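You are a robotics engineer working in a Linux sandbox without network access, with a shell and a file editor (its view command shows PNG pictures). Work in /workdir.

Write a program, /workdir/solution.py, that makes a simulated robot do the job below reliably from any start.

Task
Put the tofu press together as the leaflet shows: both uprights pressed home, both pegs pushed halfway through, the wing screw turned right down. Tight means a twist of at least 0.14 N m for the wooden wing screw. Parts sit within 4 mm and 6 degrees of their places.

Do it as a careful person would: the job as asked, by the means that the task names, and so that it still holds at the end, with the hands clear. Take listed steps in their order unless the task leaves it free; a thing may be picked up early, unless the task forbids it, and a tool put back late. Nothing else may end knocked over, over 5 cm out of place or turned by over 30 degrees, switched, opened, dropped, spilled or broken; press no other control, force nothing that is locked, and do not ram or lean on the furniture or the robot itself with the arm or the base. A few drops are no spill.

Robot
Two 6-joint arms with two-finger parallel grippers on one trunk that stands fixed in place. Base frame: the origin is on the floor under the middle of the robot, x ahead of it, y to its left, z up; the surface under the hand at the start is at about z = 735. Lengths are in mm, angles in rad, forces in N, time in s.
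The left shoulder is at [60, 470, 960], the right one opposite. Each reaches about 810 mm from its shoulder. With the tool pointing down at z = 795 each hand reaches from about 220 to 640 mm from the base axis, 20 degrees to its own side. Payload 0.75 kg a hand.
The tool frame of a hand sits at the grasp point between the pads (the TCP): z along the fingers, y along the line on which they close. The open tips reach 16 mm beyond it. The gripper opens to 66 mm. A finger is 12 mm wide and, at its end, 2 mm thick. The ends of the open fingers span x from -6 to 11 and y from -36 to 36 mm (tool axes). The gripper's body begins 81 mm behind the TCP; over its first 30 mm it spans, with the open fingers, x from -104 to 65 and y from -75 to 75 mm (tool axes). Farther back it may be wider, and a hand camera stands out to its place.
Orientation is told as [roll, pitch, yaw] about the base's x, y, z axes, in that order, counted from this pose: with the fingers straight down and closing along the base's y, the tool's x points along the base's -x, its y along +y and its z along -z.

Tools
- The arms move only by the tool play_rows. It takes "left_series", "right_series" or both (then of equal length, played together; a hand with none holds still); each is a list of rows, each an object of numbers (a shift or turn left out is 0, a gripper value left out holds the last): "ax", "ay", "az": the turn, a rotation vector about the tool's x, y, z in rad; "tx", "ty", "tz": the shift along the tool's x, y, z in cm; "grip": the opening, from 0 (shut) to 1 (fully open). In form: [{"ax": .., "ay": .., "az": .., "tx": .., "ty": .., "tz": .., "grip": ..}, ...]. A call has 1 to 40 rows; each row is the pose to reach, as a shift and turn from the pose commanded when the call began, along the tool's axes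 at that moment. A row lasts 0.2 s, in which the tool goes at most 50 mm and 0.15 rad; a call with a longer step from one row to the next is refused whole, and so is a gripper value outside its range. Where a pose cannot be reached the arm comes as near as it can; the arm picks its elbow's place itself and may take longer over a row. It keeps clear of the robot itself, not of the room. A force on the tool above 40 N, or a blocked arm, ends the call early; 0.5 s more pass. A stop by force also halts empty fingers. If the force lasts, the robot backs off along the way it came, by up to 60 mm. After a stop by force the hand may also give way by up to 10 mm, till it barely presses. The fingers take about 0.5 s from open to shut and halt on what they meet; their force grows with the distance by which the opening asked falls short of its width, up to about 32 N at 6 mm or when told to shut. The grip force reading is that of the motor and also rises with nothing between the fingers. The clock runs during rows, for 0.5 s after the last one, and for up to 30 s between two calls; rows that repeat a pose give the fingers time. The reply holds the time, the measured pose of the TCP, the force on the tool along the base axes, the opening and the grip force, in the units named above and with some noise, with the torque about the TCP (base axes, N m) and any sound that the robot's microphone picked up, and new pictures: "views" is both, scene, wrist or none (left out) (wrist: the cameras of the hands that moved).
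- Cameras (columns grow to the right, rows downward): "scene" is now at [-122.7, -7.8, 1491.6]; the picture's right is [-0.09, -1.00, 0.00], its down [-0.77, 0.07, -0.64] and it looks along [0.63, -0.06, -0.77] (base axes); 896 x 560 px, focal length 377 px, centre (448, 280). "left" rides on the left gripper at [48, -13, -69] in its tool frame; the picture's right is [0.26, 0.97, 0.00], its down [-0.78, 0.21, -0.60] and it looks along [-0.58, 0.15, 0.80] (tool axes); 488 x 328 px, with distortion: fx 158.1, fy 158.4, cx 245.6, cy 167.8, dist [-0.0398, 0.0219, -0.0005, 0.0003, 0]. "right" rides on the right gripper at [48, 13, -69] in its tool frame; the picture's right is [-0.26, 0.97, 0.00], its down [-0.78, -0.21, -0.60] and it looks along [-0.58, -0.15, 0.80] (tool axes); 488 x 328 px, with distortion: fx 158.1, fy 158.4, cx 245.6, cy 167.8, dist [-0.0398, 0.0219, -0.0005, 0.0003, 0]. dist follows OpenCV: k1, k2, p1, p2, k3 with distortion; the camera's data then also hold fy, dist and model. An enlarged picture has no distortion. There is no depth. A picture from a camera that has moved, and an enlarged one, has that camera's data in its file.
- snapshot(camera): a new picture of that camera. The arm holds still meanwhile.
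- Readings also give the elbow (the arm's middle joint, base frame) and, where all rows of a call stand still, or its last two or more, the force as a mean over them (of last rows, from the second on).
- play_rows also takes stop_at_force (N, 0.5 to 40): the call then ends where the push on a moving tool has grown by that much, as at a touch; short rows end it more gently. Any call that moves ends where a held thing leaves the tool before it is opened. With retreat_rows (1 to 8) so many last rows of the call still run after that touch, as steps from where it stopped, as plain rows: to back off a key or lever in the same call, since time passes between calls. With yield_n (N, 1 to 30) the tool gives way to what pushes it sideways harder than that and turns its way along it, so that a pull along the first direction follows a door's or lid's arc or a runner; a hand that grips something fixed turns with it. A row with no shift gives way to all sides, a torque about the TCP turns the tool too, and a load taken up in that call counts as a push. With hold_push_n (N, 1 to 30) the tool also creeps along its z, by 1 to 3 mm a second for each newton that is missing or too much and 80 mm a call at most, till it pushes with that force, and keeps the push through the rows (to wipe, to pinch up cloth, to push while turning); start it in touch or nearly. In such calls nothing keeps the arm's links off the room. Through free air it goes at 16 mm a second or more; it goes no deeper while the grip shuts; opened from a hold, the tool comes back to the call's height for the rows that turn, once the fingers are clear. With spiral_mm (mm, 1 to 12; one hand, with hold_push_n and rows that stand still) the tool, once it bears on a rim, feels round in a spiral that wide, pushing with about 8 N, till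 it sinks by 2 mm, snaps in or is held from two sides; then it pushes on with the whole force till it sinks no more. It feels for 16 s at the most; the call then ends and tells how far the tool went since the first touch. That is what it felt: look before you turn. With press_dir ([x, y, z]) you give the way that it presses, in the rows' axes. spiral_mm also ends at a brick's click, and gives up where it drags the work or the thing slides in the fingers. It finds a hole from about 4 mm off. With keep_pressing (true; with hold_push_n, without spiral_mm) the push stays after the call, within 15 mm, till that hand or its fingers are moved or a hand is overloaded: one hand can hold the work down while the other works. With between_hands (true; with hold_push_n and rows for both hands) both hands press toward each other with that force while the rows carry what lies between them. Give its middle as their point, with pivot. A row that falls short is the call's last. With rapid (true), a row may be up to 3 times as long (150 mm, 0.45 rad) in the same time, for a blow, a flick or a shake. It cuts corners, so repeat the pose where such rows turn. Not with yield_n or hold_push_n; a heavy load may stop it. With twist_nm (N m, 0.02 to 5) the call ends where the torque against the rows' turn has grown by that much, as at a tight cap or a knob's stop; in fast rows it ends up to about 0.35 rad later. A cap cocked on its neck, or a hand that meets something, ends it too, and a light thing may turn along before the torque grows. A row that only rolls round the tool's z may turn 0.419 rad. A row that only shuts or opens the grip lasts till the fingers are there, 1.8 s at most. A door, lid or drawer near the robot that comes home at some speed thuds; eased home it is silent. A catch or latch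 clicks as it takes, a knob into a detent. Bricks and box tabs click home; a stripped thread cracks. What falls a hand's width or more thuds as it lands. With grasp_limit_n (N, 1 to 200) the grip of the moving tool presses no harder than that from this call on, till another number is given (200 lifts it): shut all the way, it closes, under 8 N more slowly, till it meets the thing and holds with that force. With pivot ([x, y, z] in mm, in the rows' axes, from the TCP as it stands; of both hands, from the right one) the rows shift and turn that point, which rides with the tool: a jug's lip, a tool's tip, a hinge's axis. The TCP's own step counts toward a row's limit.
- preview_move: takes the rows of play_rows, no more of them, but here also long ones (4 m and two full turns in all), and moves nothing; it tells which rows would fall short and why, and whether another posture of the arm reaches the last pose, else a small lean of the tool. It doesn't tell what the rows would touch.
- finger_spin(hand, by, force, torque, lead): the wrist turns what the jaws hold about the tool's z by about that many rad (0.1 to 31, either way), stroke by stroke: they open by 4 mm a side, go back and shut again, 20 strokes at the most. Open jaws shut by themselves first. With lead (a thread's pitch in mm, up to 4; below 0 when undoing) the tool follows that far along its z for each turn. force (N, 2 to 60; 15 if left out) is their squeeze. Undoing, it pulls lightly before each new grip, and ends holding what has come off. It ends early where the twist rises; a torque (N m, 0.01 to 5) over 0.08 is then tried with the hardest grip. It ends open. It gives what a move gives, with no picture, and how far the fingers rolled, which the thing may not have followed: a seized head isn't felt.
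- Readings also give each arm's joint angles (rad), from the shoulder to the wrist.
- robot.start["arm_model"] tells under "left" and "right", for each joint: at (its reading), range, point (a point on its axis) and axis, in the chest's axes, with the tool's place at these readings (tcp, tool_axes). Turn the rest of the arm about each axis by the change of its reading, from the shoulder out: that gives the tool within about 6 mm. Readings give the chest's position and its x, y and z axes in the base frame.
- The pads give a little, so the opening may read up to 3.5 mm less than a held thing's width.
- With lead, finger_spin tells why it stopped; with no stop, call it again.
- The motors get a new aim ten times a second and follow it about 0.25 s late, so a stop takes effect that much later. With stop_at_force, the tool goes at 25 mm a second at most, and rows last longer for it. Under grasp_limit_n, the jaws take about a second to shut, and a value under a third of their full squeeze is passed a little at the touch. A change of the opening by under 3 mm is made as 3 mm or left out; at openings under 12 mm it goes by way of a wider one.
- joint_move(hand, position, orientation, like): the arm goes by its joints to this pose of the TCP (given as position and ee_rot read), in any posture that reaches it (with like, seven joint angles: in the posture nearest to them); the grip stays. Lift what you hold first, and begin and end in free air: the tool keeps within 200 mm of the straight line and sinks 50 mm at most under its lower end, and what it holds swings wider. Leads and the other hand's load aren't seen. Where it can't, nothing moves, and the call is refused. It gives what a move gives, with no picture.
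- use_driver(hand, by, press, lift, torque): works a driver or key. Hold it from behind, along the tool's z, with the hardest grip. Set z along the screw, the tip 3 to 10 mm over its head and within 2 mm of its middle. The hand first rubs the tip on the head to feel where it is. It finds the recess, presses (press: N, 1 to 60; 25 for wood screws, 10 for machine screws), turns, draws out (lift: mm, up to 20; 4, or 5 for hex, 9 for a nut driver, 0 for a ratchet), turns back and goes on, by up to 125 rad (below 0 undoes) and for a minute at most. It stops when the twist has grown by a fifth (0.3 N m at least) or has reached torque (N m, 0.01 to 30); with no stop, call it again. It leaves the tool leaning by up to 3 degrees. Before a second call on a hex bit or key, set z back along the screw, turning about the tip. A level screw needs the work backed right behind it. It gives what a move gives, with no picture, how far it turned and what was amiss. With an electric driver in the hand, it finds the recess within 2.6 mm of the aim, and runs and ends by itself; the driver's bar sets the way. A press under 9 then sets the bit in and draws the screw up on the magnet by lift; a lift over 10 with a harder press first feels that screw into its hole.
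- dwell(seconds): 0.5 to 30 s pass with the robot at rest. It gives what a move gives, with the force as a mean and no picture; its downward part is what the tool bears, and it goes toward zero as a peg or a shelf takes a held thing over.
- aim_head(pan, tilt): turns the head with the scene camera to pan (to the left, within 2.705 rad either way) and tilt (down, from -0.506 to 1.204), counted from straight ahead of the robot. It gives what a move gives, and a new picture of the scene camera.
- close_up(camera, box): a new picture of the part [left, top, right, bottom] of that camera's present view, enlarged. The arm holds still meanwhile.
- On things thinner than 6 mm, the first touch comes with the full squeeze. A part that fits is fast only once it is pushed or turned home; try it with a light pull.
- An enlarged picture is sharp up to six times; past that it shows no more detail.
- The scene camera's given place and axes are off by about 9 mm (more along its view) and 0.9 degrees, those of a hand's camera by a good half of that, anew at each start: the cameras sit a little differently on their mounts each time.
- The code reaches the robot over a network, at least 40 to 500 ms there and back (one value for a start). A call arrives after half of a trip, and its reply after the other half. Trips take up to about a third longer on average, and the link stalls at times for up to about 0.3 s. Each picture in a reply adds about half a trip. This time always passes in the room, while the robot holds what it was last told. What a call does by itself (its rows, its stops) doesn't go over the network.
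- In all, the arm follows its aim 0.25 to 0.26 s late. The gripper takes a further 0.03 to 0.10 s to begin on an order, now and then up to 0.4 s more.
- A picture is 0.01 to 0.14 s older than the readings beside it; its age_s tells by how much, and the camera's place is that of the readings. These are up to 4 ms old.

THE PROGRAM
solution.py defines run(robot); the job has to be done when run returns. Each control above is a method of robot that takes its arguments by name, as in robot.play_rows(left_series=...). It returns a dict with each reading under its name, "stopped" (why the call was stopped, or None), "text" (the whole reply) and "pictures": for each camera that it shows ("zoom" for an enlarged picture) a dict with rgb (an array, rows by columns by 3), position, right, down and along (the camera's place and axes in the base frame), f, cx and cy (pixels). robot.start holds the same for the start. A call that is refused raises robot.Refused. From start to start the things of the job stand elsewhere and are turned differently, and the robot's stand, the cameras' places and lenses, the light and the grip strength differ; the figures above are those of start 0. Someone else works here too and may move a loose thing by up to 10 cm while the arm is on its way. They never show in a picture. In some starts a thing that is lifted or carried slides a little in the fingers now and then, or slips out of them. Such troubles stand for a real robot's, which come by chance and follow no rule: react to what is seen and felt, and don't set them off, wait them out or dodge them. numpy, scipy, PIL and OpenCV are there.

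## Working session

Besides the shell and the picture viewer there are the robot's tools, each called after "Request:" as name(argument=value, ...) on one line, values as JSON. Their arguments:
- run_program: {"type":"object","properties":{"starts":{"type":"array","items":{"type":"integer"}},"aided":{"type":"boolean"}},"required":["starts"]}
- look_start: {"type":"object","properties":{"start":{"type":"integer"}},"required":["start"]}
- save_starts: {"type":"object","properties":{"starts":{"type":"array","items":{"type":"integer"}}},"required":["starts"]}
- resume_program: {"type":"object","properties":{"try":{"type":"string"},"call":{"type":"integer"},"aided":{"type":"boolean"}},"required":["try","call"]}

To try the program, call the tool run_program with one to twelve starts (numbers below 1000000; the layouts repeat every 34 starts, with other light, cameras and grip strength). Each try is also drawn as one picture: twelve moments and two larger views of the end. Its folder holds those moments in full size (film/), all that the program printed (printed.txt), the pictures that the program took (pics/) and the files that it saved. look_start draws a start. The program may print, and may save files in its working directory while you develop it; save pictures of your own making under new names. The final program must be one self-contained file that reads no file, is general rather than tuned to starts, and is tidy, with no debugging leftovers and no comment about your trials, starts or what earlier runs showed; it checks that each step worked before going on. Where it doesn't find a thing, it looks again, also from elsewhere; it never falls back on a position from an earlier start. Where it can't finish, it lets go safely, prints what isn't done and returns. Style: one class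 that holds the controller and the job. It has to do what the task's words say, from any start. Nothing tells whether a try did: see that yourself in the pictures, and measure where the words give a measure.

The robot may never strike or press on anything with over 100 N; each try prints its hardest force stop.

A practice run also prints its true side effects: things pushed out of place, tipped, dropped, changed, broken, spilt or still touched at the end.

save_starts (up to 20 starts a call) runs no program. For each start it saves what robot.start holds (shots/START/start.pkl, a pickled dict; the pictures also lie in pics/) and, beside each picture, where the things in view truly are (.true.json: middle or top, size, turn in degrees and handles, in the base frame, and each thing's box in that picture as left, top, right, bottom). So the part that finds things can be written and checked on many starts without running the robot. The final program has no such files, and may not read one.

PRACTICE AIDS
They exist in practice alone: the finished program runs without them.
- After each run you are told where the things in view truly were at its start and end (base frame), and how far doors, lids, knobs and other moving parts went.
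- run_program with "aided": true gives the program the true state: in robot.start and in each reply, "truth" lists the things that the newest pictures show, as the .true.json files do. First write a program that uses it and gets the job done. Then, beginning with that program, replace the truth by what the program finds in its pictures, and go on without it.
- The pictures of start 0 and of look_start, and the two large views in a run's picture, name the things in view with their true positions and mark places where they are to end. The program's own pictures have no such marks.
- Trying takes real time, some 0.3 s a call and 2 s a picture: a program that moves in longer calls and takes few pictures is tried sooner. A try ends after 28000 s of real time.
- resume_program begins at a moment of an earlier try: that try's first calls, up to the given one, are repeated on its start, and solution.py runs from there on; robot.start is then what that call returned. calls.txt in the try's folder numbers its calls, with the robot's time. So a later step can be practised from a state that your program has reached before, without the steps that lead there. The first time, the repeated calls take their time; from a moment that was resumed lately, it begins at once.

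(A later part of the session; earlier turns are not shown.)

```bash
cd /workdir; cat src/i_see.py src/j_plan.py
```

```text
    # ------------------------------------------------------------ seeing

    def blockers(self):
        return [self.trunk, self.board, self.base] + self.parts + [n for a in self.arms for n in [a.tool] + a.links]

    def picture(self, eye, points, margin=12.0):
        """An enlarged picture that takes in these points, with so many mm around them."""
        lens = self.lenses[eye.name]
        local = carry(inverse(world(eye)), points)
        depth = np.maximum(local[:, 2:], 0.3 * np.linalg.norm(local, axis=1, keepdims=True))
        pixels, border = lens.centre + lens.f * local[:, :2] / depth, lens.f * margin / depth
        low, high = np.clip((pixels - border).min(0), 0, lens.size), np.clip((pixels + border).max(0), 0, lens.size)
        size = lens.size * np.clip(((high - low) / lens.size).max(), 1 / 6, 0.98)
        corner = np.clip((low + high - size) / 2, 0, lens.size - size)
        reply = self.robot.close_up(camera=eye.name, box=np.r_[corner, corner + size].tolist())
        return new_view(reply["pictures"]["zoom"], eye)

    def in_kit(self, points):
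        return carry(self.base.local, points)

    def new_part(self, kind, place, shift=2.0, angle=2.0):
        part = frame(place, shape=kind.shape, name=kind.name)
        part.kind, part.doubt, part.step = kind, np.linalg.inv(spread(shift, angle)), None
        return part

    def find_kit(self):
        """Finds the base with the board and its racks, and with them the head camera's true pose."""
        picture = self.take(self.robot.aim_head(pan=0.0, tilt=0.85))["pictures"]["scene"]
        given = camera_pose(picture)
        self.head = frame(given, name="scene")
        view = new_view(picture, self.head)
        self.base = frame(pose(), shape=base_shape())
        self.board = frame(pose(), self.base, board_shape())
        self.table = frame(pose(), self.board, table_shape())
        turns = turn(np.arange(-16, 17, 4)[:, None] * DEG * Z)
        spots = np.mgrid[330:720:6, -260:260:6, 0:1].reshape(3, -1).T + (SURFACE - TABLE_TOP) * Z
        tone = view.image[..., 1]
        wood = np.clip((tone - np.percentile(sample(tone, project(view, spots)[0]), 25) - 0.18) / 0.2, 0, 1)
        scores = sweep(view, self.base.shape, turns, spots, wood, np.zeros(wood.shape, bool))
        kinds, flipped = self.kinds, turn(np.pi * X)
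        stowed = [(kinds.long, pose((x, 300, 9))) for x in (30, 85)]
        stowed += [(kinds.short, pose((x, 300, 6), flipped)) for x in (-30, -85)]
        stowed += [(kinds.peg, pose((-155, y, -10), turn(np.pi / 2 * Y))) for y in (-200, -255)]
        self.parts = [self.new_part(kind, place, 1.5, 1.0) for kind, place in stowed]
        for part in self.parts:
            part.parent = self.base
        things = [self.base, self.board] + self.parts
        level = np.diag([10, 10, 0.01, 1e-5, 1e-5, 3 * DEG]) ** 2
        depth = 14 ** 2 * np.outer(*[np.r_[given[:3, 2], 0, 0, 0]] * 2)
        head_belief = (self.head, given, np.linalg.inv(np.linalg.inv(spread(7, 0.8)) + depth))
        for _ in range(4):
            k, i = np.unravel_index(scores.argmax(), scores.shape)
            scores[:, np.linalg.norm(spots - spots[i], axis=1) < 25] = -9
            self.base.local, self.head.local = pose(spots[i], turns[k]), given.copy()
            views = self.survey()
            for _ in range(3):
                search(views, things, things, self.base, level * 0.3)
                search(views, things, things, self.head, np.linalg.inv(spread(3, 0.3)) + depth, 3000)
                beliefs = [(self.base, self.base.local.copy(), np.linalg.inv(level * 4)), head_belief]
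                result = fit(views, things, things, beliefs, (9, 6, 4, 2.5, 1.5))
                if min(result.share(self.base), result.share(*things)) > 0.68:
                    break
            if result.share(*things) > 0.58:
                break
        else:
            raise Trouble("the press's base was not found")
        views += [self.picture(self.head, self.in_kit([(-85, -135, -24), (-85, 135, -24), (85, 0, 0)]))]
        fit(views, things, things, beliefs, (2.5, 1.5, 1, 1))
        for node in self.parts + [self.board]:
            attach(node, None)
        self.base.doubt = sliding(0.5)
        self.head.home = self.head.local.copy()
        return views[:2]

    def survey(self):
        return [self.picture(self.head, self.in_kit([(-260, 560 * s, -30), (-260, -60 * s, -30), (110, 0, 40)]))
                for s in (1, -1)]

    def wood_in(self, view):
        """Where a head picture is wood-coloured, and where that tells nothing."""
        spots = self.in_kit(np.mgrid[-210:110:20, -440:440:20, 0:1].reshape(3, -1).T + BOARD_TOP * Z)
        tone = view.image[..., 1]
        pixels = project(view, spots)[0]
        pixels = pixels[((pixels > 0) & (pixels < view.size)).all(1)]
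        plain = np.percentile(sample(tone, pixels), 25) if len(pixels) > 8 else np.percentile(tone, 10)
        wood = np.clip((tone - plain - 0.2) / 0.16, 0, 1)
        grid = np.mgrid[0:view.size[1], 0:view.size[0]][::-1].transpose(1, 2, 0)
        on_table = carry(inverse(self.board.local), ray_to_level(view, grid, SURFACE))
        beyond = (on_table[..., 0] < -252) | (on_table[..., 0] > 165) | (np.abs(on_table[..., 1] + 30) > 610)
        return wood, beyond | silhouette(view, [n for n in self.blockers() if n is not self.board], 2)

    def lay_down(self, part):
        """Slides a part along the head camera's line of sight till it rests on the board or the table.
        It is left higher only where it would lie well inside some other thing."""
        up = part.local[:3, 2] * np.sign(part.local[2, 2])
        if up[2] > np.cos(8 * DEG):
            part.local = nudge(part.local, np.r_[0, 0, 0, np.cross(up, Z)])
        ray = unit(part.local[:3, 3] - self.head.local[:3, 3])
        places = np.array([shifted(part.local, ray * s) for s in np.arange(-90, 70, 0.6)])
        points = carry_all(places, np.vstack([part.shape.skin, part.shape.edges[::5, :3]]))
        local = carry(inverse(self.board.local), points)
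        on_board = (local[..., 0] > -220) & (local[..., 0] < 120) & (np.abs(local[..., 1]) < 450)
        floor = np.where(on_board, BOARD_TOP, np.where(local[..., 0] > -255, TABLE_TOP, -1e3))
        above = np.logical_and.accumulate((local[..., 2] - floor).min(1) > -0.7)
        others = solids_of([n for n in [self.board, self.base] + self.parts if n is not part])
        free = np.nonzero(clearance(points[above], 0, others, 1.0).min(1) > -3.5)[0]
        if len(free):
            part.local = places[free[-1]]

    def judge(self, part, view, wood, known, reaches):
        """Fits a guess at a loose part to a head picture and notes how well it matches."""
        blockers = self.blockers() + [part]
        for spans in (reaches, reaches[-2:]):
            self.lay_down(part)
            tilt = 0.7 if abs(part.local[2, 2]) > 0.999 else 5
            belief = spread(np.array([6, 6, 1.5]), np.array([tilt, tilt, 10]))
            result = fit([view], [part], blockers, [(part, part.local.copy(), belief)], spans)
        part.doubt = result.covariance + np.linalg.inv(spread(0.7, 1.2))
        ray = np.r_[unit(part.local[:3, 3] - self.head.local[:3, 3]), 0, 0, 0]
        part.doubt += 3.0 ** 2 * np.outer(ray, ray)
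        part.merit = result.share(part) * overlap(view, part, wood, known)
        return part

    def guesses(self, kind, view):
        """Places and turns at which a part of this kind may lie in a head picture, with their merits."""
        wood, known = self.wood_in(view)
        spare = cv2.erode(((wood > 0.5) & ~known).astype(np.uint8), np.ones((3, 3), np.uint8))
        pixels = np.argwhere(spare[::3, ::3])[:, ::-1] * 3.0
        pixels = pixels[::1 + len(pixels) // 1500]
        parts = []
        for rest in kind.rests if len(pixels) else ():
            count = 40 if abs(rest[2, 2]) < 0.99 else 20 if len(kind.twins) == 2 else 1
            turns = turn(np.arange(count)[:, None] * np.pi / 20 * Z) @ rest
            places = ray_to_level(view, pixels, self.base.local[2, 3] + BOARD_TOP - (kind.shape.skin @ rest[2]).min())
            scores = sweep(view, kind.shape, turns, places, wood, known)
            for _ in range(3):
                k, i = np.unravel_index(scores.argmax(), scores.shape)
                parts.append((scores[k, i], self.new_part(kind, pose(places[i], turns[k]))))
                alike = np.einsum("nij,ij->n", turns, turns[k]) > 2.75
                scores[np.outer(alike, np.linalg.norm(pixels - pixels[i], axis=1) < 14)] = -9
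        best = max([score for score, _ in parts], default=0)
        return [self.judge(part, view, wood, known, (7, 4, 2.5, 2)) for score, part in parts if score > 0.6 * best]

    def find(self, kind, views):
        """Finds a loose part of this kind among the wood in the pictures that is not yet explained."""
        guesses = sorted((part for view in views for part in self.guesses(kind, view)), key=lambda part: -part.merit)
        if not guesses or guesses[0].merit < 0.25:
            return None
        best = guesses[0]
        sight = lambda part: unit(part.local[:3, 3] - self.head.local[:3, 3])
        rivals = [part.local for part in guesses if length(sight(part) - sight(best)) < 0.045][:8]
        rivals += [best.local @ pose(axes=turn(v)) for v in self.look_alikes(kind)]
        view = self.picture(self.head, self.outline(best), 25)
        wood, known = self.wood_in(view)
        best.merit = 0
        for _ in range(4):
            tried = [self.judge(self.new_part(kind, place), view, wood, known, (5, 3, 1.5, 1)) for place in rivals]
            merit, best = best.merit, max(tried + [best], key=lambda part: part.merit)
            if best.merit > 0.82 or best.merit < merit + 0.02:
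                break
            levers = [np.linalg.norm(np.cross(kind.shape.skin, axis), axis=1).max() for axis in (X, Y, Z)]
            rivals = [best.local @ pose(axes=turn(k * v)) for v in np.diag(8 / np.array(levers)) for k in (-1, 1)]
            probe = self.new_part(kind, best.local)
            search([view], [probe], self.blockers() + [probe], probe, np.linalg.inv(spread(3, 250 / max(levers))))
            rivals.append(probe.local)
        return best if best.merit > 0.3 else None

    def look_alikes(self, kind):
        """Turns under which a part has much the same outline."""
        if kind is self.kinds.upright:
            return [np.pi * X, np.pi / 2 * Z, np.pi * unit(X + Y)]
        if kind is self.kinds.screw:
            return [a * DEG * Z for a in (-60, -30, 30, 60, 90)]
        return [np.pi * X] if kind is self.kinds.block else []

    def find_parts(self, views):
        for kind in (self.kinds.beam, self.kinds.plate, self.kinds.upright, self.kinds.upright,
                     self.kinds.block, self.kinds.screw):
            part = self.find(kind, views)
            if part:
                self.parts.append(part)

    def find_fingers(self, arm, views):
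        """Finds where the hand's camera truly sits from the outline of the open fingers."""
        given, best = arm.eye.local.copy(), None
        for start in np.array([(0, 0, 0), (5, 5, 5), (-5, 5, -5), (5, -5, -5), (-5, -5, 5)], float):
            arm.eye.local = shifted(given, start)
            fingers = frame(pose(), arm.tool, hand_shape(FULL_OPENING))
            search(views, [fingers], [], arm.eye, np.linalg.inv(spread(5, 0.1)))
            result = fit(views, [fingers], [], [(arm.eye, given, spread(7, 0.25))], (3, 2, 1.5, 1, 1))
            if best is None or result.share(fingers) > best[0]:
                best = (result.share(fingers), arm.eye.local)
        arm.eye.local = best[1]

    def calibrate(self, arm):
        """Learns an arm's error by looking at the base from a few sides."""
        self.grip(arm, FULL_OPENING)
        views = [self.picture(arm.eye, carry(arm.tool.local, [(0, -45, 16), (0, 45, 16), (0, 0, -25)]))]
        toward = unit((self.base.local[:3, 3] - arm.shoulder) * [1, 1, 0])
        heading = np.arctan2(toward[1], toward[0])
        for k, (back, high, lean, spin) in enumerate(((170, 200, 0, 0), (130, 170, -0.3, 0.9), (130, 170, 0.3, -0.9))):
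            axes = turn(heading * Z) @ turn(lean * X) @ turn(-0.25 * Y) @ turn(spin * Z) @ TOOL_DOWN
            target = pose(self.base.local[:3, 3] - back * toward + high * Z, axes)
            while backward(arm, target)[1] < 25:
                target = shifted(target, -10 * toward)
            self.travel(arm, self.posture(arm, target))
            if k == 0:
                views.append(self.picture(arm.eye, carry(arm.tool.local, [(0, -45, 16), (0, 45, 16), (0, 0, -25)])))
                self.find_fingers(arm, views)
            self.look([arm], [], self.in_kit([(x, y, 0) for x in (-120, 100) for y in (-200, 200)]), head=False)

    def look(self, arms, parts, points, head=True):
        """Fits the hands, what they hold, the base and the given parts to new pictures of these
        points. Where one of the parts matches poorly, it is sought more and more widely."""
        views = [self.picture(arm.eye, points) for arm in arms] + ([self.picture(self.head, points)] if head else [])
        held = [arm.held for arm in arms if arm.held]
        for part in held:
            part.doubt = part.doubt + np.linalg.inv(spread(0.4, 0.5))
        parts = [part for part in parts if not among(part, held)] + held
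        nodes = [arm.tool for arm in arms] + parts + [self.base]
        things = [self.base, self.board] + [p for p in self.parts if p.step or among(p, parts)]
        starts = [node.local.copy() for node in nodes]
        doubts = [self.tool_doubt(arm) for arm in arms] + [node.doubt for node in nodes[len(arms):]]
        result = self.match(views, things, nodes, starts, doubts)
        for limit, shift, angle in ((0.78, 5, 9), (0.6, 15, 22)):
            poor = [part for part in parts if result.share(part) < limit and not (part.step and limit > 0.7)]
            if not poor:
                break
            found = [node.local for node in nodes]
            wider = [doubt + self.wandering(node, shift, angle) if among(node, poor) else doubt
                     for node, doubt in zip(nodes, doubts)]
            second = self.match(views, things, nodes, starts, wider)
            if second.share(*poor) > result.share(*poor) + 0.07:
                result = second
            else:
                for node, place in zip(nodes, found):
                    node.local = place
        blocks = [result.covariance[6 * k:6 * k + 6, 6 * k:6 * k + 6] for k in range(len(nodes))]
        for arm, block in zip(arms, blocks):
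            self.correct(arm, block)
        for part, block in zip(parts, blocks[len(arms):]):
            part.doubt = block + np.linalg.inv(spread(0.15, 0.1))
        self.base.doubt = blocks[-1] + sliding(0.1)
        result.views = views
        return result

    def wandering(self, part, shift, angle):
        """The covariance of the ways in which a part may have moved unseen."""
        if part.parent is None:
            return sliding(shift, angle / 2) + np.linalg.inv(spread(shift / 4, angle / 5))
        if part.parent is self.base:
            return np.linalg.inv(spread(shift / 2, angle / 2))
        return swinging(part, shift, angle)

    def match(self, views, things, nodes, starts, doubts):
        """Fits frames from these starting poses, with a search first for those much in doubt."""
        blockers = self.blockers()
        for node, start in zip(nodes, starts):
            node.local = start.copy()
        sizes = [np.sqrt(np.diag(d)[:3].max()) + 60 * np.sqrt(np.diag(d)[3:].max()) for d in doubts]
        for node, doubt, size in zip(nodes, doubts, sizes):
            if size > 3.5:
                search(views, things, blockers, node, doubt * 1.5, 4000 if size > 10 else 1500)
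        beliefs = [(node, start, np.linalg.inv(doubt)) for node, start, doubt in zip(nodes, starts, doubts)]
        beliefs.append((self.head, self.head.home, spread(0.4, 0.02)))
        return fit(views, things, blockers, beliefs, (4, 2.5, 1.5, 1, 1) if max(sizes) > 2 else (2.5, 1.5, 1, 1))

    # ------------------------------------------------------------ planning

    HANDOVER_COST = 6.0

    def strain(self, arm, tools):
        """How awkward each run of tool poses (last axis but two) is for an arm; inf if beyond it."""
        tools = np.array(tools)
        tools[..., :3, 3] -= arm.error[6:9]
        q, left = backward(arm, tools)
        q = q - arm.error[:6]
        room = np.minimum(q - arm.limits[:, 0], arm.limits[:, 1] - q).min(-1)
        cost = (22 / np.maximum(left - 3, 1e-3) + 0.12 / np.maximum(room - 0.08, 1e-5)
                + 0.2 / np.maximum(q[..., 4] - 0.15, 1e-5)).max(-1)
        jump = np.abs(q - q[..., :1, :]).max((-1, -2))
        return np.where((cost < 7) & (jump < 0.9), cost + jump, np.inf)

    def run_costs(self, arm, tools, openings, solids, slack=0.0):
        """The cost of each run of tool poses, with the hand's opening at each of them."""
        shape = tools.shape[:-3]
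        openings = np.broadcast_to(openings, tools.shape[:-2]).reshape(-1, tools.shape[-3])
        tools = tools.reshape(-1, *tools.shape[-3:])
        costs = self.strain(arm, tools)
        some = np.nonzero(np.isfinite(costs))[0]
        if len(some):
            keys = np.round(np.c_[tools[some, 0, :3].reshape(-1, 12) * 20 + 0.013, openings[some, 0]])
            _, first, back = np.unique(keys.astype(int), axis=0, return_index=True, return_inverse=True)
            room = hand_room(tools[some[first]], openings[some[first]], solids).min(1)[back.ravel()] + slack
            costs[some] += np.where(room > 0.3, 3 / (np.maximum(room, 0.3) + 0.5) - 0.35, np.inf)
        return costs.reshape(shape)

    def goal(self, step, out=0.0):
        """Where a step's part belongs, going by where its mates truly are, so many mm short of home."""
        home = self.base.local @ step.home
        moves = [carry(world(mate.part) @ inverse(self.base.local @ mate.part.home), self.in_kit(point))
                 - self.in_kit(point) for mate, point in step.mates]
        if len(moves) == 2:
            span = self.in_kit(step.mates[1][1]) - self.in_kit(step.mates[0][1])
            home = nudge(home, np.r_[0, 0, 0, 0, 0, np.cross(span, moves[1] - moves[0])[2] / (span @ span)])
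        way = self.base.local[:3, :3] @ step.way
        move = np.mean(moves, 0) if moves else np.zeros(3)
        return shifted(home, move - (move @ way + out) * way)

    def put_costs(self, arm, part, step, grasps, widths, slack=0.0):
        """What it costs to set a part in from each grasp, for each of its like turns and for each
        distance short of home at which it may be let go of."""
        costs, spans = [], widths[:, None, None] + np.array([0, 0, RELEASE, RELEASE])
        solids = self.obstacles(without=[part])
        for last in step.lasts:
            outs = (step.entry + 22, max(step.entry / 2, last), last, last)
            tools = np.array([self.goal(step, out) for out in outs]) @ (part.kind.twins @ grasps[:, None])[:, :, None]
            tools[:, :, 3] = backed(tools[:, :, 3], 30)
            costs.append(self.run_costs(arm, tools, spans, solids, slack) + 0.3 * (last - step.lasts[0]))
        return np.stack(costs, -1)

    def pick_costs(self, arm, part, lean):
        kind = part.kind
        at = world(part) @ kind.grasps @ lean
        tools = np.stack([at, backed(at, 18), backed(at, 40), pose(30 * Z) @ at], 1)
        openings = np.minimum(kind.openings + 30 * length(turn_of(lean[:3, :3])), FULL_OPENING)
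        return self.run_costs(arm, tools, openings[:, None], self.obstacles(without=[part]))

    def pair_costs(self, kind, grasp, width, opening, takes):
        """What it costs for the other hand to take each of these grasps while this one holds."""
        ways = np.stack([backed(kind.grasps[takes], d) for d in (0, 20, 45)], 1)
        hands = [frame(grasp, shape=hand_shape(round(span))) for span in (width, opening)]
        hands.append(frame(backed(grasp, 25), shape=hands[1].shape))
        room = hand_room(ways, kind.openings[takes, None], solids_of(hands), 20.0).min(1)
        return np.where(room > 5, 14 / np.maximum(room, 5) - 0.7, np.inf)

    def spread_best(self, kind, costs, count):
        """The cheapest grasps, leaving out those much like a cheaper one."""
        marks = carry_all(kind.grasps, np.array([PAD, (0, 0, -45), (25, 0, 0)])).reshape(len(costs), -1)
        costs, chosen = costs.copy(), []
        while len(chosen) < count and np.isfinite(costs.min()):
            chosen.append(int(costs.argmin()))
            costs[np.linalg.norm(marks - marks[chosen[-1]], axis=1) < (12 if len(kind.twins) == 2 else 24)] = np.inf
        return np.array(chosen, int)

    def values(self, part, step):
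        """For each arm, what it costs to finish the step from each grasp without letting go."""
        kind = part.kind
        return {arm.side: self.put_costs(arm, part, step, kind.grasps, kind.widths).min((1, 2)) + kind.costs
                for arm in self.arms}

    def passes(self, kind, grasp, width, opening, theirs, mine):
        """The other hand's grasps, with what it costs to finish by way of each. Where that hand
        cannot finish, it is to hold the part while this one takes it anew."""
        takes = self.spread_best(kind, theirs, 40)
        costs = self.pair_costs(kind, grasp, width, opening, takes) + theirs[takes] if len(takes) else np.zeros(0)
        if not np.isfinite(costs).any():
            takes, costs = self.spread_best(kind, kind.costs, 150), np.full(150, np.inf)
            costs = costs[:len(takes)]
            for last in self.spread_best(kind, mine, 8):
                onward = self.pair_costs(kind, kind.grasps[last], kind.widths[last], kind.openings[last], takes)
                costs = np.minimum(costs, onward + mine[last] + self.HANDOVER_COST)
            costs = costs + 0.5 * kind.costs[takes] + self.pair_costs(kind, grasp, width, opening, takes)
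        return takes, costs + self.HANDOVER_COST

    def plan_pick(self, part, step):
        """The arm, grasp and lean with which the step costs least in all."""
        kind, values, options = part.kind, self.values(part, step), []
        for angle in (0, 12, -12):
            if angle and (kind.widths.min() < 20 or options and min(o.cost for o in options) < 14):
                break
            lean = pose(PAD - abs(angle) / 3 * Z, turn(angle * DEG * X)) @ pose(-PAD)
            for arm in self.arms:
                picks = self.pick_costs(arm, part, lean) + abs(angle) / 3
                mine, theirs = values[arm.side], values[self.other(arm).side]
                k = int((picks + mine).argmin())
                options.append(Record(arm=arm, index=k, lean=lean, cost=picks[k] + mine[k], direct=True))
                for k in self.spread_best(kind, picks + 0.5 * kind.costs, 24):
                    start = picks[k] + 0.5 * kind.costs[k]
                    if start + self.HANDOVER_COST + min(theirs.min(), 9 + mine.min()) < min(o.cost for o in options):
                        costs = self.passes(kind, kind.grasps[k], kind.widths[k], kind.openings[k], theirs, mine)[1]
                        options.append(Record(arm=arm, index=k, lean=lean, cost=start + costs.min(), direct=False))
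        return min(options, key=lambda option: option.cost)

    def plan_meeting(self, giver, part, step):
        """The other hand's grasp, and a pose of the part at which both arms are at ease."""
        kind, taker, grasp = part.kind, self.other(giver), inverse(part.local)
        values = self.values(part, step)
        takes, costs = self.passes(kind, grasp, part.width, part.width + RELEASE, values[taker.side], values[giver.side])
        chance = np.random.default_rng(1)
        places = np.tile(np.eye(4), (5000, 1, 1))
        places[:, :3, :3] = Rotation.from_quat(chance.standard_normal((5000, 4))).as_matrix()
        places[:, :3, 3] = chance.uniform((280, -90, SURFACE + 110), (460, 90, SURFACE + 240), (5000, 3))
        gives = np.stack([places @ grasp, backed(places @ grasp, 45)], 1)
        ease = self.strain(giver, gives) + (places[:, 2, 3] - SURFACE - 110) / 80
        places, gives, ease = (v[np.isfinite(ease)] for v in (places, gives, ease))
        solids, best = self.obstacles(without=[part]), None
        for k in np.argsort(costs)[:5]:
            if not np.isfinite(costs[k]):
                break
            tools = np.stack([backed(places @ kind.grasps[takes[k]], d) for d in (0, 45, 80)], 1)
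            total = costs[k] + 0.6 * (ease + self.strain(taker, tools))
            some = np.argsort(total)[:250]
            room = np.minimum(hand_room(np.concatenate([tools[some], gives[some]], 1), 50.0, solids, 30.0).min(1),
                              clearance(carry_all(places[some], kind.shape.skin), 0, solids).min(1))
            total = np.where(room >= 27, total[some], np.inf)
            if np.isfinite(total.min()) and (best is None or total.min() < best.cost):
                best = Record(cost=total.min(), index=takes[k], place=places[some[total.argmin()]])
        if best is None:
            raise Trouble(f"there is no way to pass the {kind.name} to the other hand")
        return best

    def plan_touch(self, part, line, way, lean_cost):
        """An arm, and a turn of its shut hand, with which the fingertips can follow a line of points.
        The fingers are to point along way, as nearly as lean_cost makes it worth."""
        axes = Rotation.from_quat(np.random.default_rng(2).standard_normal((9000, 4))).as_matrix()
        leans = np.arccos(axes[:, :, 2] @ way)
        axes, leans = axes[leans < 68 * DEG], leans[leans < 68 * DEG]
        tools = np.tile(np.eye(4), (len(axes), len(line), 1, 1))
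        tools[..., :3, :3], tools[..., :3, 3] = axes[:, None], line - (axes @ PAD)[:, None]
        tools = np.concatenate([tools, backed(tools[:, :1], 30)], 1)
        solids = self.obstacles(without=[part])
        costs = np.array([self.run_costs(arm, tools, 0.0, solids) + lean_cost * leans ** 2 for arm in self.arms])
        side, k = np.unravel_index(costs.argmin(), costs.shape)
        if not np.isfinite(costs.min()):
            raise Trouble(f"the {part.name} is out of reach")
        return self.arms[side], lambda point: pose(point - axes[k] @ PAD, axes[k])

    def lay_out_steps(self):
        """The leaflet's steps. Home is the part's pose in kit axes and way the way it goes in. It has
        to pass gates, so many mm short of home, with some play; it may be let go of at any of lasts."""
        kinds = self.kinds

        def step(name, kind, place, gates, play, axes=None, way=-Z, mates=(), lasts=(0,)):
            self.steps.append(Record(name=name, kind=kind, home=pose(place, axes), gates=gates, entry=gates[0],
                                     play=play, way=way, mates=mates, lasts=lasts, part=None, snapped=False))
            return self.steps[-1]

        longs = [step(name + " long side", kinds.long, (k * GROOVE_X, 0, 27), [6], 0.5)
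                 for name, k in (("far", 1), ("near", -1))]
        sides = (("left", 1), ("right", -1))
        for name, k in sides:
            step(name + " short side", kinds.short, (0, k * NOTCH_Y, 30), [60, 30], 0.5, turn(np.pi * unit(X + Y)),
                 mates=[(side, (side.home[0, 3], k * NOTCH_Y, 45)) for side in longs], lasts=(0, 9, 18))
        plate = step("plate", kinds.plate, (0, 0, 19), [60], 1.0, lasts=(0, 6, 12, 20))
        step("block", kinds.block, (0, 0, 38), [50, 28], 0.8, mates=[(plate, (0, 0, 30))])
        posts = [step(name + " upright", kinds.upright, (0, k * POST_Y, 53), [18], 0.5) for name, k in sides]
        beam = step("beam", kinds.beam, (0, 0, 88), [48], 0.7,
                    mates=[(post, post.home[:3, 3] + 65 * Z) for post in posts])
        for (name, k), post in zip(sides, posts):
            step(name + " peg", kinds.peg, (0, k * POST_Y, 105), [52], 0.6, turn(np.pi / 2 * Y), X,
                 [(post, (0, k * POST_Y, 105))], (0, 26))
        step("wing screw", kinds.screw, (0, 0, 101), [34.5], 0.8, mates=[(beam, (0, 0, 100))], lasts=(18,))
```

```bash
cd /workdir; cat src/a_math.py src/b_shape.py src/c_parts.py
```

```text
"""Puts the tofu press together with two arms, guided by the head and hand cameras.

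Lengths are in mm and angles in rad. A pose is a 4 x 4 matrix in the base frame.
"""
from functools import lru_cache
from types import SimpleNamespace as Record

import cv2
import numpy as np
from scipy.spatial.transform import Rotation

X, Y, Z = np.eye(3)
DEG = np.pi / 180


def unit(v):
    v = np.asarray(v, float)
    return v / np.maximum(np.linalg.norm(v, axis=-1, keepdims=True), 1e-12)


def turn(vector):
    return Rotation.from_rotvec(vector).as_matrix()


def turn_of(matrix):
    return Rotation.from_matrix(matrix).as_rotvec()


def pose(place=(0, 0, 0), axes=None):
    out = np.eye(4)
    out[:3, 3] = place
    if axes is not None:
        out[:3, :3] = axes
    return out


def inverse(a):
    return pose(-a[:3, :3].T @ a[:3, 3], a[:3, :3].T)


def carry(a, points):
    return np.asarray(points, float) @ a[:3, :3].T + a[:3, 3]


def nudge(a, step):
    """The pose shifted by step[:3] and turned about its own origin by step[3:], in outer axes."""
    return pose(a[:3, 3] + step[:3], turn(step[3:]) @ a[:3, :3])


def shifted(a, shift):
    return pose(a[:3, 3] + shift, a[:3, :3])


def gap(a, b):
    """The step that nudge takes from pose a to pose b."""
    return np.r_[b[:3, 3] - a[:3, 3], turn_of(b[:3, :3] @ a[:3, :3].T)]


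def length(v):
    return float(np.linalg.norm(v))


def spread(shift, angle):
    """The information matrix of a pose that is known to so many mm and degrees."""
    return np.diag(1 / np.r_[np.ones(3) * shift, np.ones(3) * angle * DEG] ** 2)


def cross_matrix(v):
    return np.array([[0, -v[2], v[1]], [v[2], 0, -v[0]], [-v[1], v[0], 0]])


# ---------------------------------------------------------------- shapes
# A shape is a list of edge samples, which are matched to pictures, and of solids, which hide
# things and must not be hit. An edge sample is: point on the axis of the rounding, tangent, the
# normals of the two faces, rounding radius, weight, and side (non-zero on a round flank).

def new_shape():
    return Record(edges=[], solids=[])


def add_edge(shape, a, b, first, second, radius=0.0, weight=1.0, step=4.0):
    a, b, first, second = (np.asarray(v, float) for v in (a, b, first, second))
    span = length(b - a)
    trim = min(radius + 0.8, 0.35 * span)
    inset = radius * (first + second) / (1 + first @ second)
    for s in np.linspace(trim, span - trim, max(2, int(span / step) + 1)):
        shape.edges.append(np.r_[a + (b - a) * s / span - inset, unit(b - a), first, second,
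                                 radius, weight, 0])


def add_solid(shape, low, high, axes=np.eye(3), round_=False):
    low, high = np.asarray(low, float), np.asarray(high, float)
    shape.solids.append((pose(axes @ (low + high) / 2, axes), (high - low) / 2, round_))


def add_prism(shape, outline, low, high, radius, axes=np.eye(3), ends=(1, 1), weight=1.0):
    """Edges of an anticlockwise outline in x and y, drawn out along z; ends weights the two faces."""
    outline = np.asarray(outline, float)
    count = len(outline)
    ways = unit(np.roll(outline, -1, 0) - outline)
    normals = np.c_[ways[:, 1], -ways[:, 0], np.zeros(count)] @ axes.T
    for i in range(count):
        here, there = outline[i], outline[(i + 1) % count]
        for level, sign, share in ((low, -1, ends[0]), (high, 1, ends[1])):
            if share:
                add_edge(shape, axes @ np.r_[here, level], axes @ np.r_[there, level], normals[i],
                         sign * axes[:, 2], radius, weight * share)
        if ways[i - 1, 0] * ways[i, 1] - ways[i - 1, 1] * ways[i, 0] > 0.9:
            add_edge(shape, axes @ np.r_[here, low], axes @ np.r_[here, high], normals[i - 1],
                     normals[i], radius, weight)


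def oblong(low, high):
    return [(low[0], low[1]), (high[0], low[1]), (high[0], high[1]), (low[0], high[1])]


def add_box(shape, low, high, radius, ends=(1, 1), solid=True, weight=1.0):
    add_prism(shape, oblong(low, high), low[2], high[2], radius, ends=ends, weight=weight)
    if solid:
        add_solid(shape, low, high)


def add_slot(shape, centre, half, up=1, weight=1.0):
    """The rim of an oblong hole in a level face."""
    corners = [np.r_[c, 0] + centre for c in oblong(-np.array(half), half)]
    for i, inward in enumerate((Y, -X, -Y, X)):
        add_edge(shape, corners[i], corners[(i + 1) % 4], up * Z, inward, 0, weight, 3.0)


def add_circle(shape, centre, normal, radius, rounding=0.0, hole=False, weight=1.0):
    normal = np.asarray(normal, float)
    across = unit(np.cross(normal, X if abs(normal[0]) < 0.9 else Y))
    for angle in np.linspace(0, 2 * np.pi, max(10, int(radius * 1.8)), endpoint=False):
        out = turn(angle * normal) @ across
        point = np.asarray(centre) + (radius - rounding) * out - rounding * normal
        shape.edges.append(np.r_[point, np.cross(normal, out), normal, -out if hole else out,
                                 rounding, weight, 0])


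def add_rod(shape, radius, low, high, rounding=0.0, ends=(1, 1), centre=(0, 0), weight=1.0):
    """A round piece along z."""
    trim = min(rounding + 0.8, 0.4 * (high - low))
    for level in np.linspace(low + trim, high - trim, max(2, int((high - low) / 3))):
        for side in (-1, 1):
            shape.edges.append(np.r_[centre, level, Z, X, Y, radius, weight, side])
    for level, sign, share in ((low, -1, ends[0]), (high, 1, ends[1])):
        if share:
            add_circle(shape, np.r_[centre, level], sign * Z, radius, rounding, weight=weight * share)
    add_solid(shape, np.r_[np.array(centre) - radius, low], np.r_[np.array(centre) + radius, high],
              round_=True)


def finished(shape):
    """Adds the corners of each solid and a net of points over the shape's skin."""
    shape.edges = np.array(shape.edges).reshape(-1, 15)
    shape.hulls, skin = [], [np.zeros((0, 3))]
    for place, half, round_ in shape.solids:
        counts = np.clip(np.ceil(half / 7), 1, 12).astype(int) + 1
        net = np.stack(np.meshgrid(*(np.linspace(-1, 1, n) for n in counts)), -1).reshape(-1, 3)
        net = net[np.abs(net).max(1) == 1]
        hull = net[np.abs(net).min(1) == 1]
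        if round_:
            ring = [(np.cos(a), np.sin(a)) for a in np.arange(12) * np.pi / 6]
            net = np.array([(*r, z) for z in np.linspace(-1, 1, counts[2]) for r in ring])
            hull = net[np.abs(net[:, 2]) == 1]
        shape.hulls.append(carry(place, hull * half))
        skin.append(carry(place, net * half))
    shape.skin = np.vstack(skin)
    return shape


# ---------------------------------------------------------------- the kit
# Kit axes: the origin is the middle of the base's top, x away from the robot, y along the base.

SURFACE, BOARD_TOP, TABLE_TOP = 735.0, -24.0, -36.0
GROOVE_X, NOTCH_Y, POST_Y = 50.3, 65.0, 108.0
SIDE_AXES = np.array([Y, Z, X]).T


def board_shape():
    """The board with its racks, sockets and rails."""
    s = new_shape()
    add_box(s, (-220, -450, TABLE_TOP), (120, 450, BOARD_TOP), 0.5, ends=(0, 0.25), solid=False)
    add_solid(s, (-220, -450, TABLE_TOP), (120, 450, BOARD_TOP))
    for y in (375, 270):
        add_box(s, (-191.8, y - 19.8, BOARD_TOP), (-148.2, y + 19.8, -12), 0, ends=(0, 0.3), weight=0.5)
        add_slot(s, (-170, y, -12), (12.8, 9.8))
    for x in (-180, -130):
        add_box(s, (x - 4, -270, BOARD_TOP), (x + 4, -185, -9), 0, ends=(0, 1), weight=0.5)
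    for x in (-85, -30, 30, 85):
        for near in (x - 13.5, x + 5.5):
            add_solid(s, (near, 275, BOARD_TOP), (near + 8, 325, -6))
    add_rod(s, 20, BOARD_TOP, 0, ends=(0, 1), centre=(-145, -375), weight=0.3)
    add_circle(s, (-145, -375, 0), Z, 9.8, hole=True, weight=0.5)
    return finished(s)


def table_shape():
    """The table, with room for the leaflet and for what else lies behind and beside the board."""
    s = new_shape()
    add_solid(s, (-600, -900, TABLE_TOP - 40), (600, 900, TABLE_TOP))
    add_solid(s, (165, -240, TABLE_TOP), (330, 240, 240))
    add_solid(s, (140, -700, TABLE_TOP), (500, 700, 10))
    add_solid(s, (-600, 560, TABLE_TOP), (500, 900, 10))
    return finished(s)


def base_shape():
    s = new_shape()
    add_box(s, (-85, -135, BOARD_TOP), (85, 135, 0), 3, ends=(0.2, 1))
    for k in (-1, 1):
        add_slot(s, (GROOVE_X * k, 0, 0), (5.3, 85.6), weight=0.5)
        add_slot(s, (0, POST_Y * k, 0), (12.3, 9.3), weight=2)
    return finished(s)


def side_shape(half, height, notch, floor, holes, rows):
    """A mould side: thickness along x, length along y, its notches open toward +z."""
    s = new_shape()
    low, high = -height / 2, height / 2
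    cuts = [notch + 5.4, notch - 5.4, -notch + 5.4, -notch - 5.4]
    outline = [(-half, low), (half, low), (half, high)]
    for a, b in (cuts[:2], cuts[2:]):
        outline += [(a, high), (a, floor), (b, floor), (b, high)]
    add_prism(s, outline + [(-half, high)], -5, 5, 0.0, SIDE_AXES)
    add_solid(s, (-5, -half, low), (5, half, floor))
    for a, b in ((cuts[0], half), (cuts[2], cuts[1]), (-half, cuts[3])):
        add_solid(s, (-5, a, low), (5, b, high))
    for y in holes:
        for z in rows:
            for k in (-1, 1):
                add_circle(s, (5 * k, y, z), k * X, 2, hole=True, weight=0.4)
    return finished(s)


def plate_shape():
    s = new_shape()
    add_box(s, (-43, -58, -19), (43, 58, -9.3), 0.9, ends=(0.5, 1))
    add_rod(s, 10.8, -9.3, 19, 1.0, ends=(0, 0.5), weight=0.6)
    return finished(s)


def block_shape():
    s = new_shape()
    add_rod(s, 22, -28, 28, 2.5, ends=(0, 1))
    add_circle(s, (0, 0, -28), -Z, 22, 1.5)
    add_circle(s, (0, 0, 28), Z, 11.1, hole=True)
    add_circle(s, (0, 0, -28), -Z, 12.7, hole=True)
    return finished(s)


def upright_shape():
    s = new_shape()
    add_box(s, (-16, -13, -53), (16, 13, 23), 2.0)
    add_box(s, (-12, -9, -71), (12, 9, -53), 1.75, ends=(1, 0))
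    add_box(s, (-12, -9, 23), (12, 9, 71), 2.0, ends=(0, 1))
    for k in (-1, 1):
        add_circle(s, (12 * k, 0, 52), k * X, 4.5, hole=True, weight=1.5)
    return finished(s)


def beam_shape():
    s = new_shape()
    add_box(s, (-22, -130, -12), (22, 130, 12), 2.25)
    for k in (-1, 1):
        add_circle(s, (0, 0, 12 * k), k * Z, 9.5, hole=True)
        for y in (-POST_Y, POST_Y):
            add_slot(s, (0, y, 12 * k), (12.6, 9.7), k)
    return finished(s)


def peg_shape():
    s = new_shape()
    add_rod(s, 4, -35, 35, ends=(0, 0))
    add_rod(s, 2.8, -40, 40, ends=(0, 0), weight=0)
    for k in (-1, 1):
        add_circle(s, (0, 0, 40 * k), k * Z, 2.8)
    return finished(s)


def screw_shape():
    s = new_shape()
    add_box(s, (-7.5, -27, 16.75), (7.5, 27, 35.5), 3.75)
    add_rod(s, 8, 9.25, 16.75, ends=(0, 0), weight=0.5)
    add_rod(s, 14, -0.75, 9.25, 1.0)
    add_rod(s, 9.1, -21, -0.75, ends=(0, 0), weight=0.3)
    add_rod(s, 7, -30, -21, ends=(0, 0))
    add_rod(s, 5, -35.5, -30, ends=(0, 0), weight=0)
    add_circle(s, (0, 0, -35.5), -Z, 5)
    return finished(s)


# ---------------------------------------------------------------- the robot's own shapes

FULL_OPENING, RELEASE = 66.0, 7.0
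PAD = np.array([3.5, 0.0, 8.0])


def finger_section(z, opening):
    """A finger's extent at z in tool axes: lowest and highest x, inner and outer y."""
    back = 16 - z
    return (-1.3 - 0.346 * back, 8.3 + 0.21 * back, opening / 2 + 0.06 + 0.092 * back,
            opening / 2 + min(2.7 + 0.406 * back, 28))


@lru_cache(maxsize=None)
def hand_shape(opening):
    """The gripper in tool axes. Its edges are the fingers' outline as the hand's camera sees it;
    its balls (middle and radius) enclose it, with more room the farther they are from the tips."""
    s, balls = new_shape(), []
    for k in (-1, 1):
        levels = (16, 11, 5, -2, -10, -22, -36, -56)
        for top, bottom in zip(levels, levels[1:]):
            low, high, _, outer = finger_section(0.3 * top + 0.7 * bottom, opening)
            inner = finger_section(top, opening)[2]
            add_solid(s, (low, min(k * inner, k * outer), bottom), (high, max(k * inner, k * outer), top))
        middle = k * (opening / 2 + 18)
        add_solid(s, (-26, middle - 10, -77), (24, middle + 10, -56))
        for i, j, first, second in ((0, 2, -X, -k * Y), (1, 3, X, k * Y)):
            ends = [finger_section(z, opening) for z in (16, -22)]
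            add_edge(s, *[(e[i], k * e[j], z) for e, z in zip(ends, (16, -22))], first, second, step=2)
        low, high, inner, _ = finger_section(16, opening)
        add_edge(s, (low, k * inner, 16), (high, k * inner, 16), -k * Y, Z, step=1.2)
        for z in (14.4, 12, 9, 5.5, 1.5, -3.5, -10, -17, -25, -35, -47, -64):
            low, high, inner, outer = finger_section(max(z, -56), opening)
            radius = (outer - inner) / 2
            balls += [(x, k * (inner + outer) / 2, z, radius * (1.1 if z > 0 else 1.25))
                      for x in np.linspace(low + 0.8 * radius, high - 0.8 * radius, 3 if z > -30 else 2)]
    add_solid(s, (-23, -76, -103), (23, 76, -77))
    add_solid(s, (-42, -26, -200), (24, 26, -103))
    add_solid(s, (-118, -24, -145), (-42, 24, -98))
    add_solid(s, (20, -32, -104), (65, 32, -79))
    balls += [(x, y, -90, 21) for x in (-11, 11) for y in np.linspace(-64, 64, 6)]
    balls += [(-8, 0, z, 42) for z in (-130, -165, -200)] + [(x, 0, -121, 36) for x in (-60, -96)]
    balls += [(50, y, -91, 24) for y in (-16, 16)]
    s.balls = np.array(balls)
    return finished(s)


def link_shape(radius, span):
    s = new_shape()
    add_solid(s, (-radius, -radius, -radius), (radius, radius, span + 0.5 * radius), round_=True)
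    return finished(s)


def trunk_shape(shoulders):
    s = new_shape()
    add_solid(s, (-400, -700, 780), (148, 700, 915))
    for x, y, z in shoulders:
        add_solid(s, (x - 100, y - 100, 780), (x + 100, y + 100, z - 25), round_=True)
    return finished(s)
```

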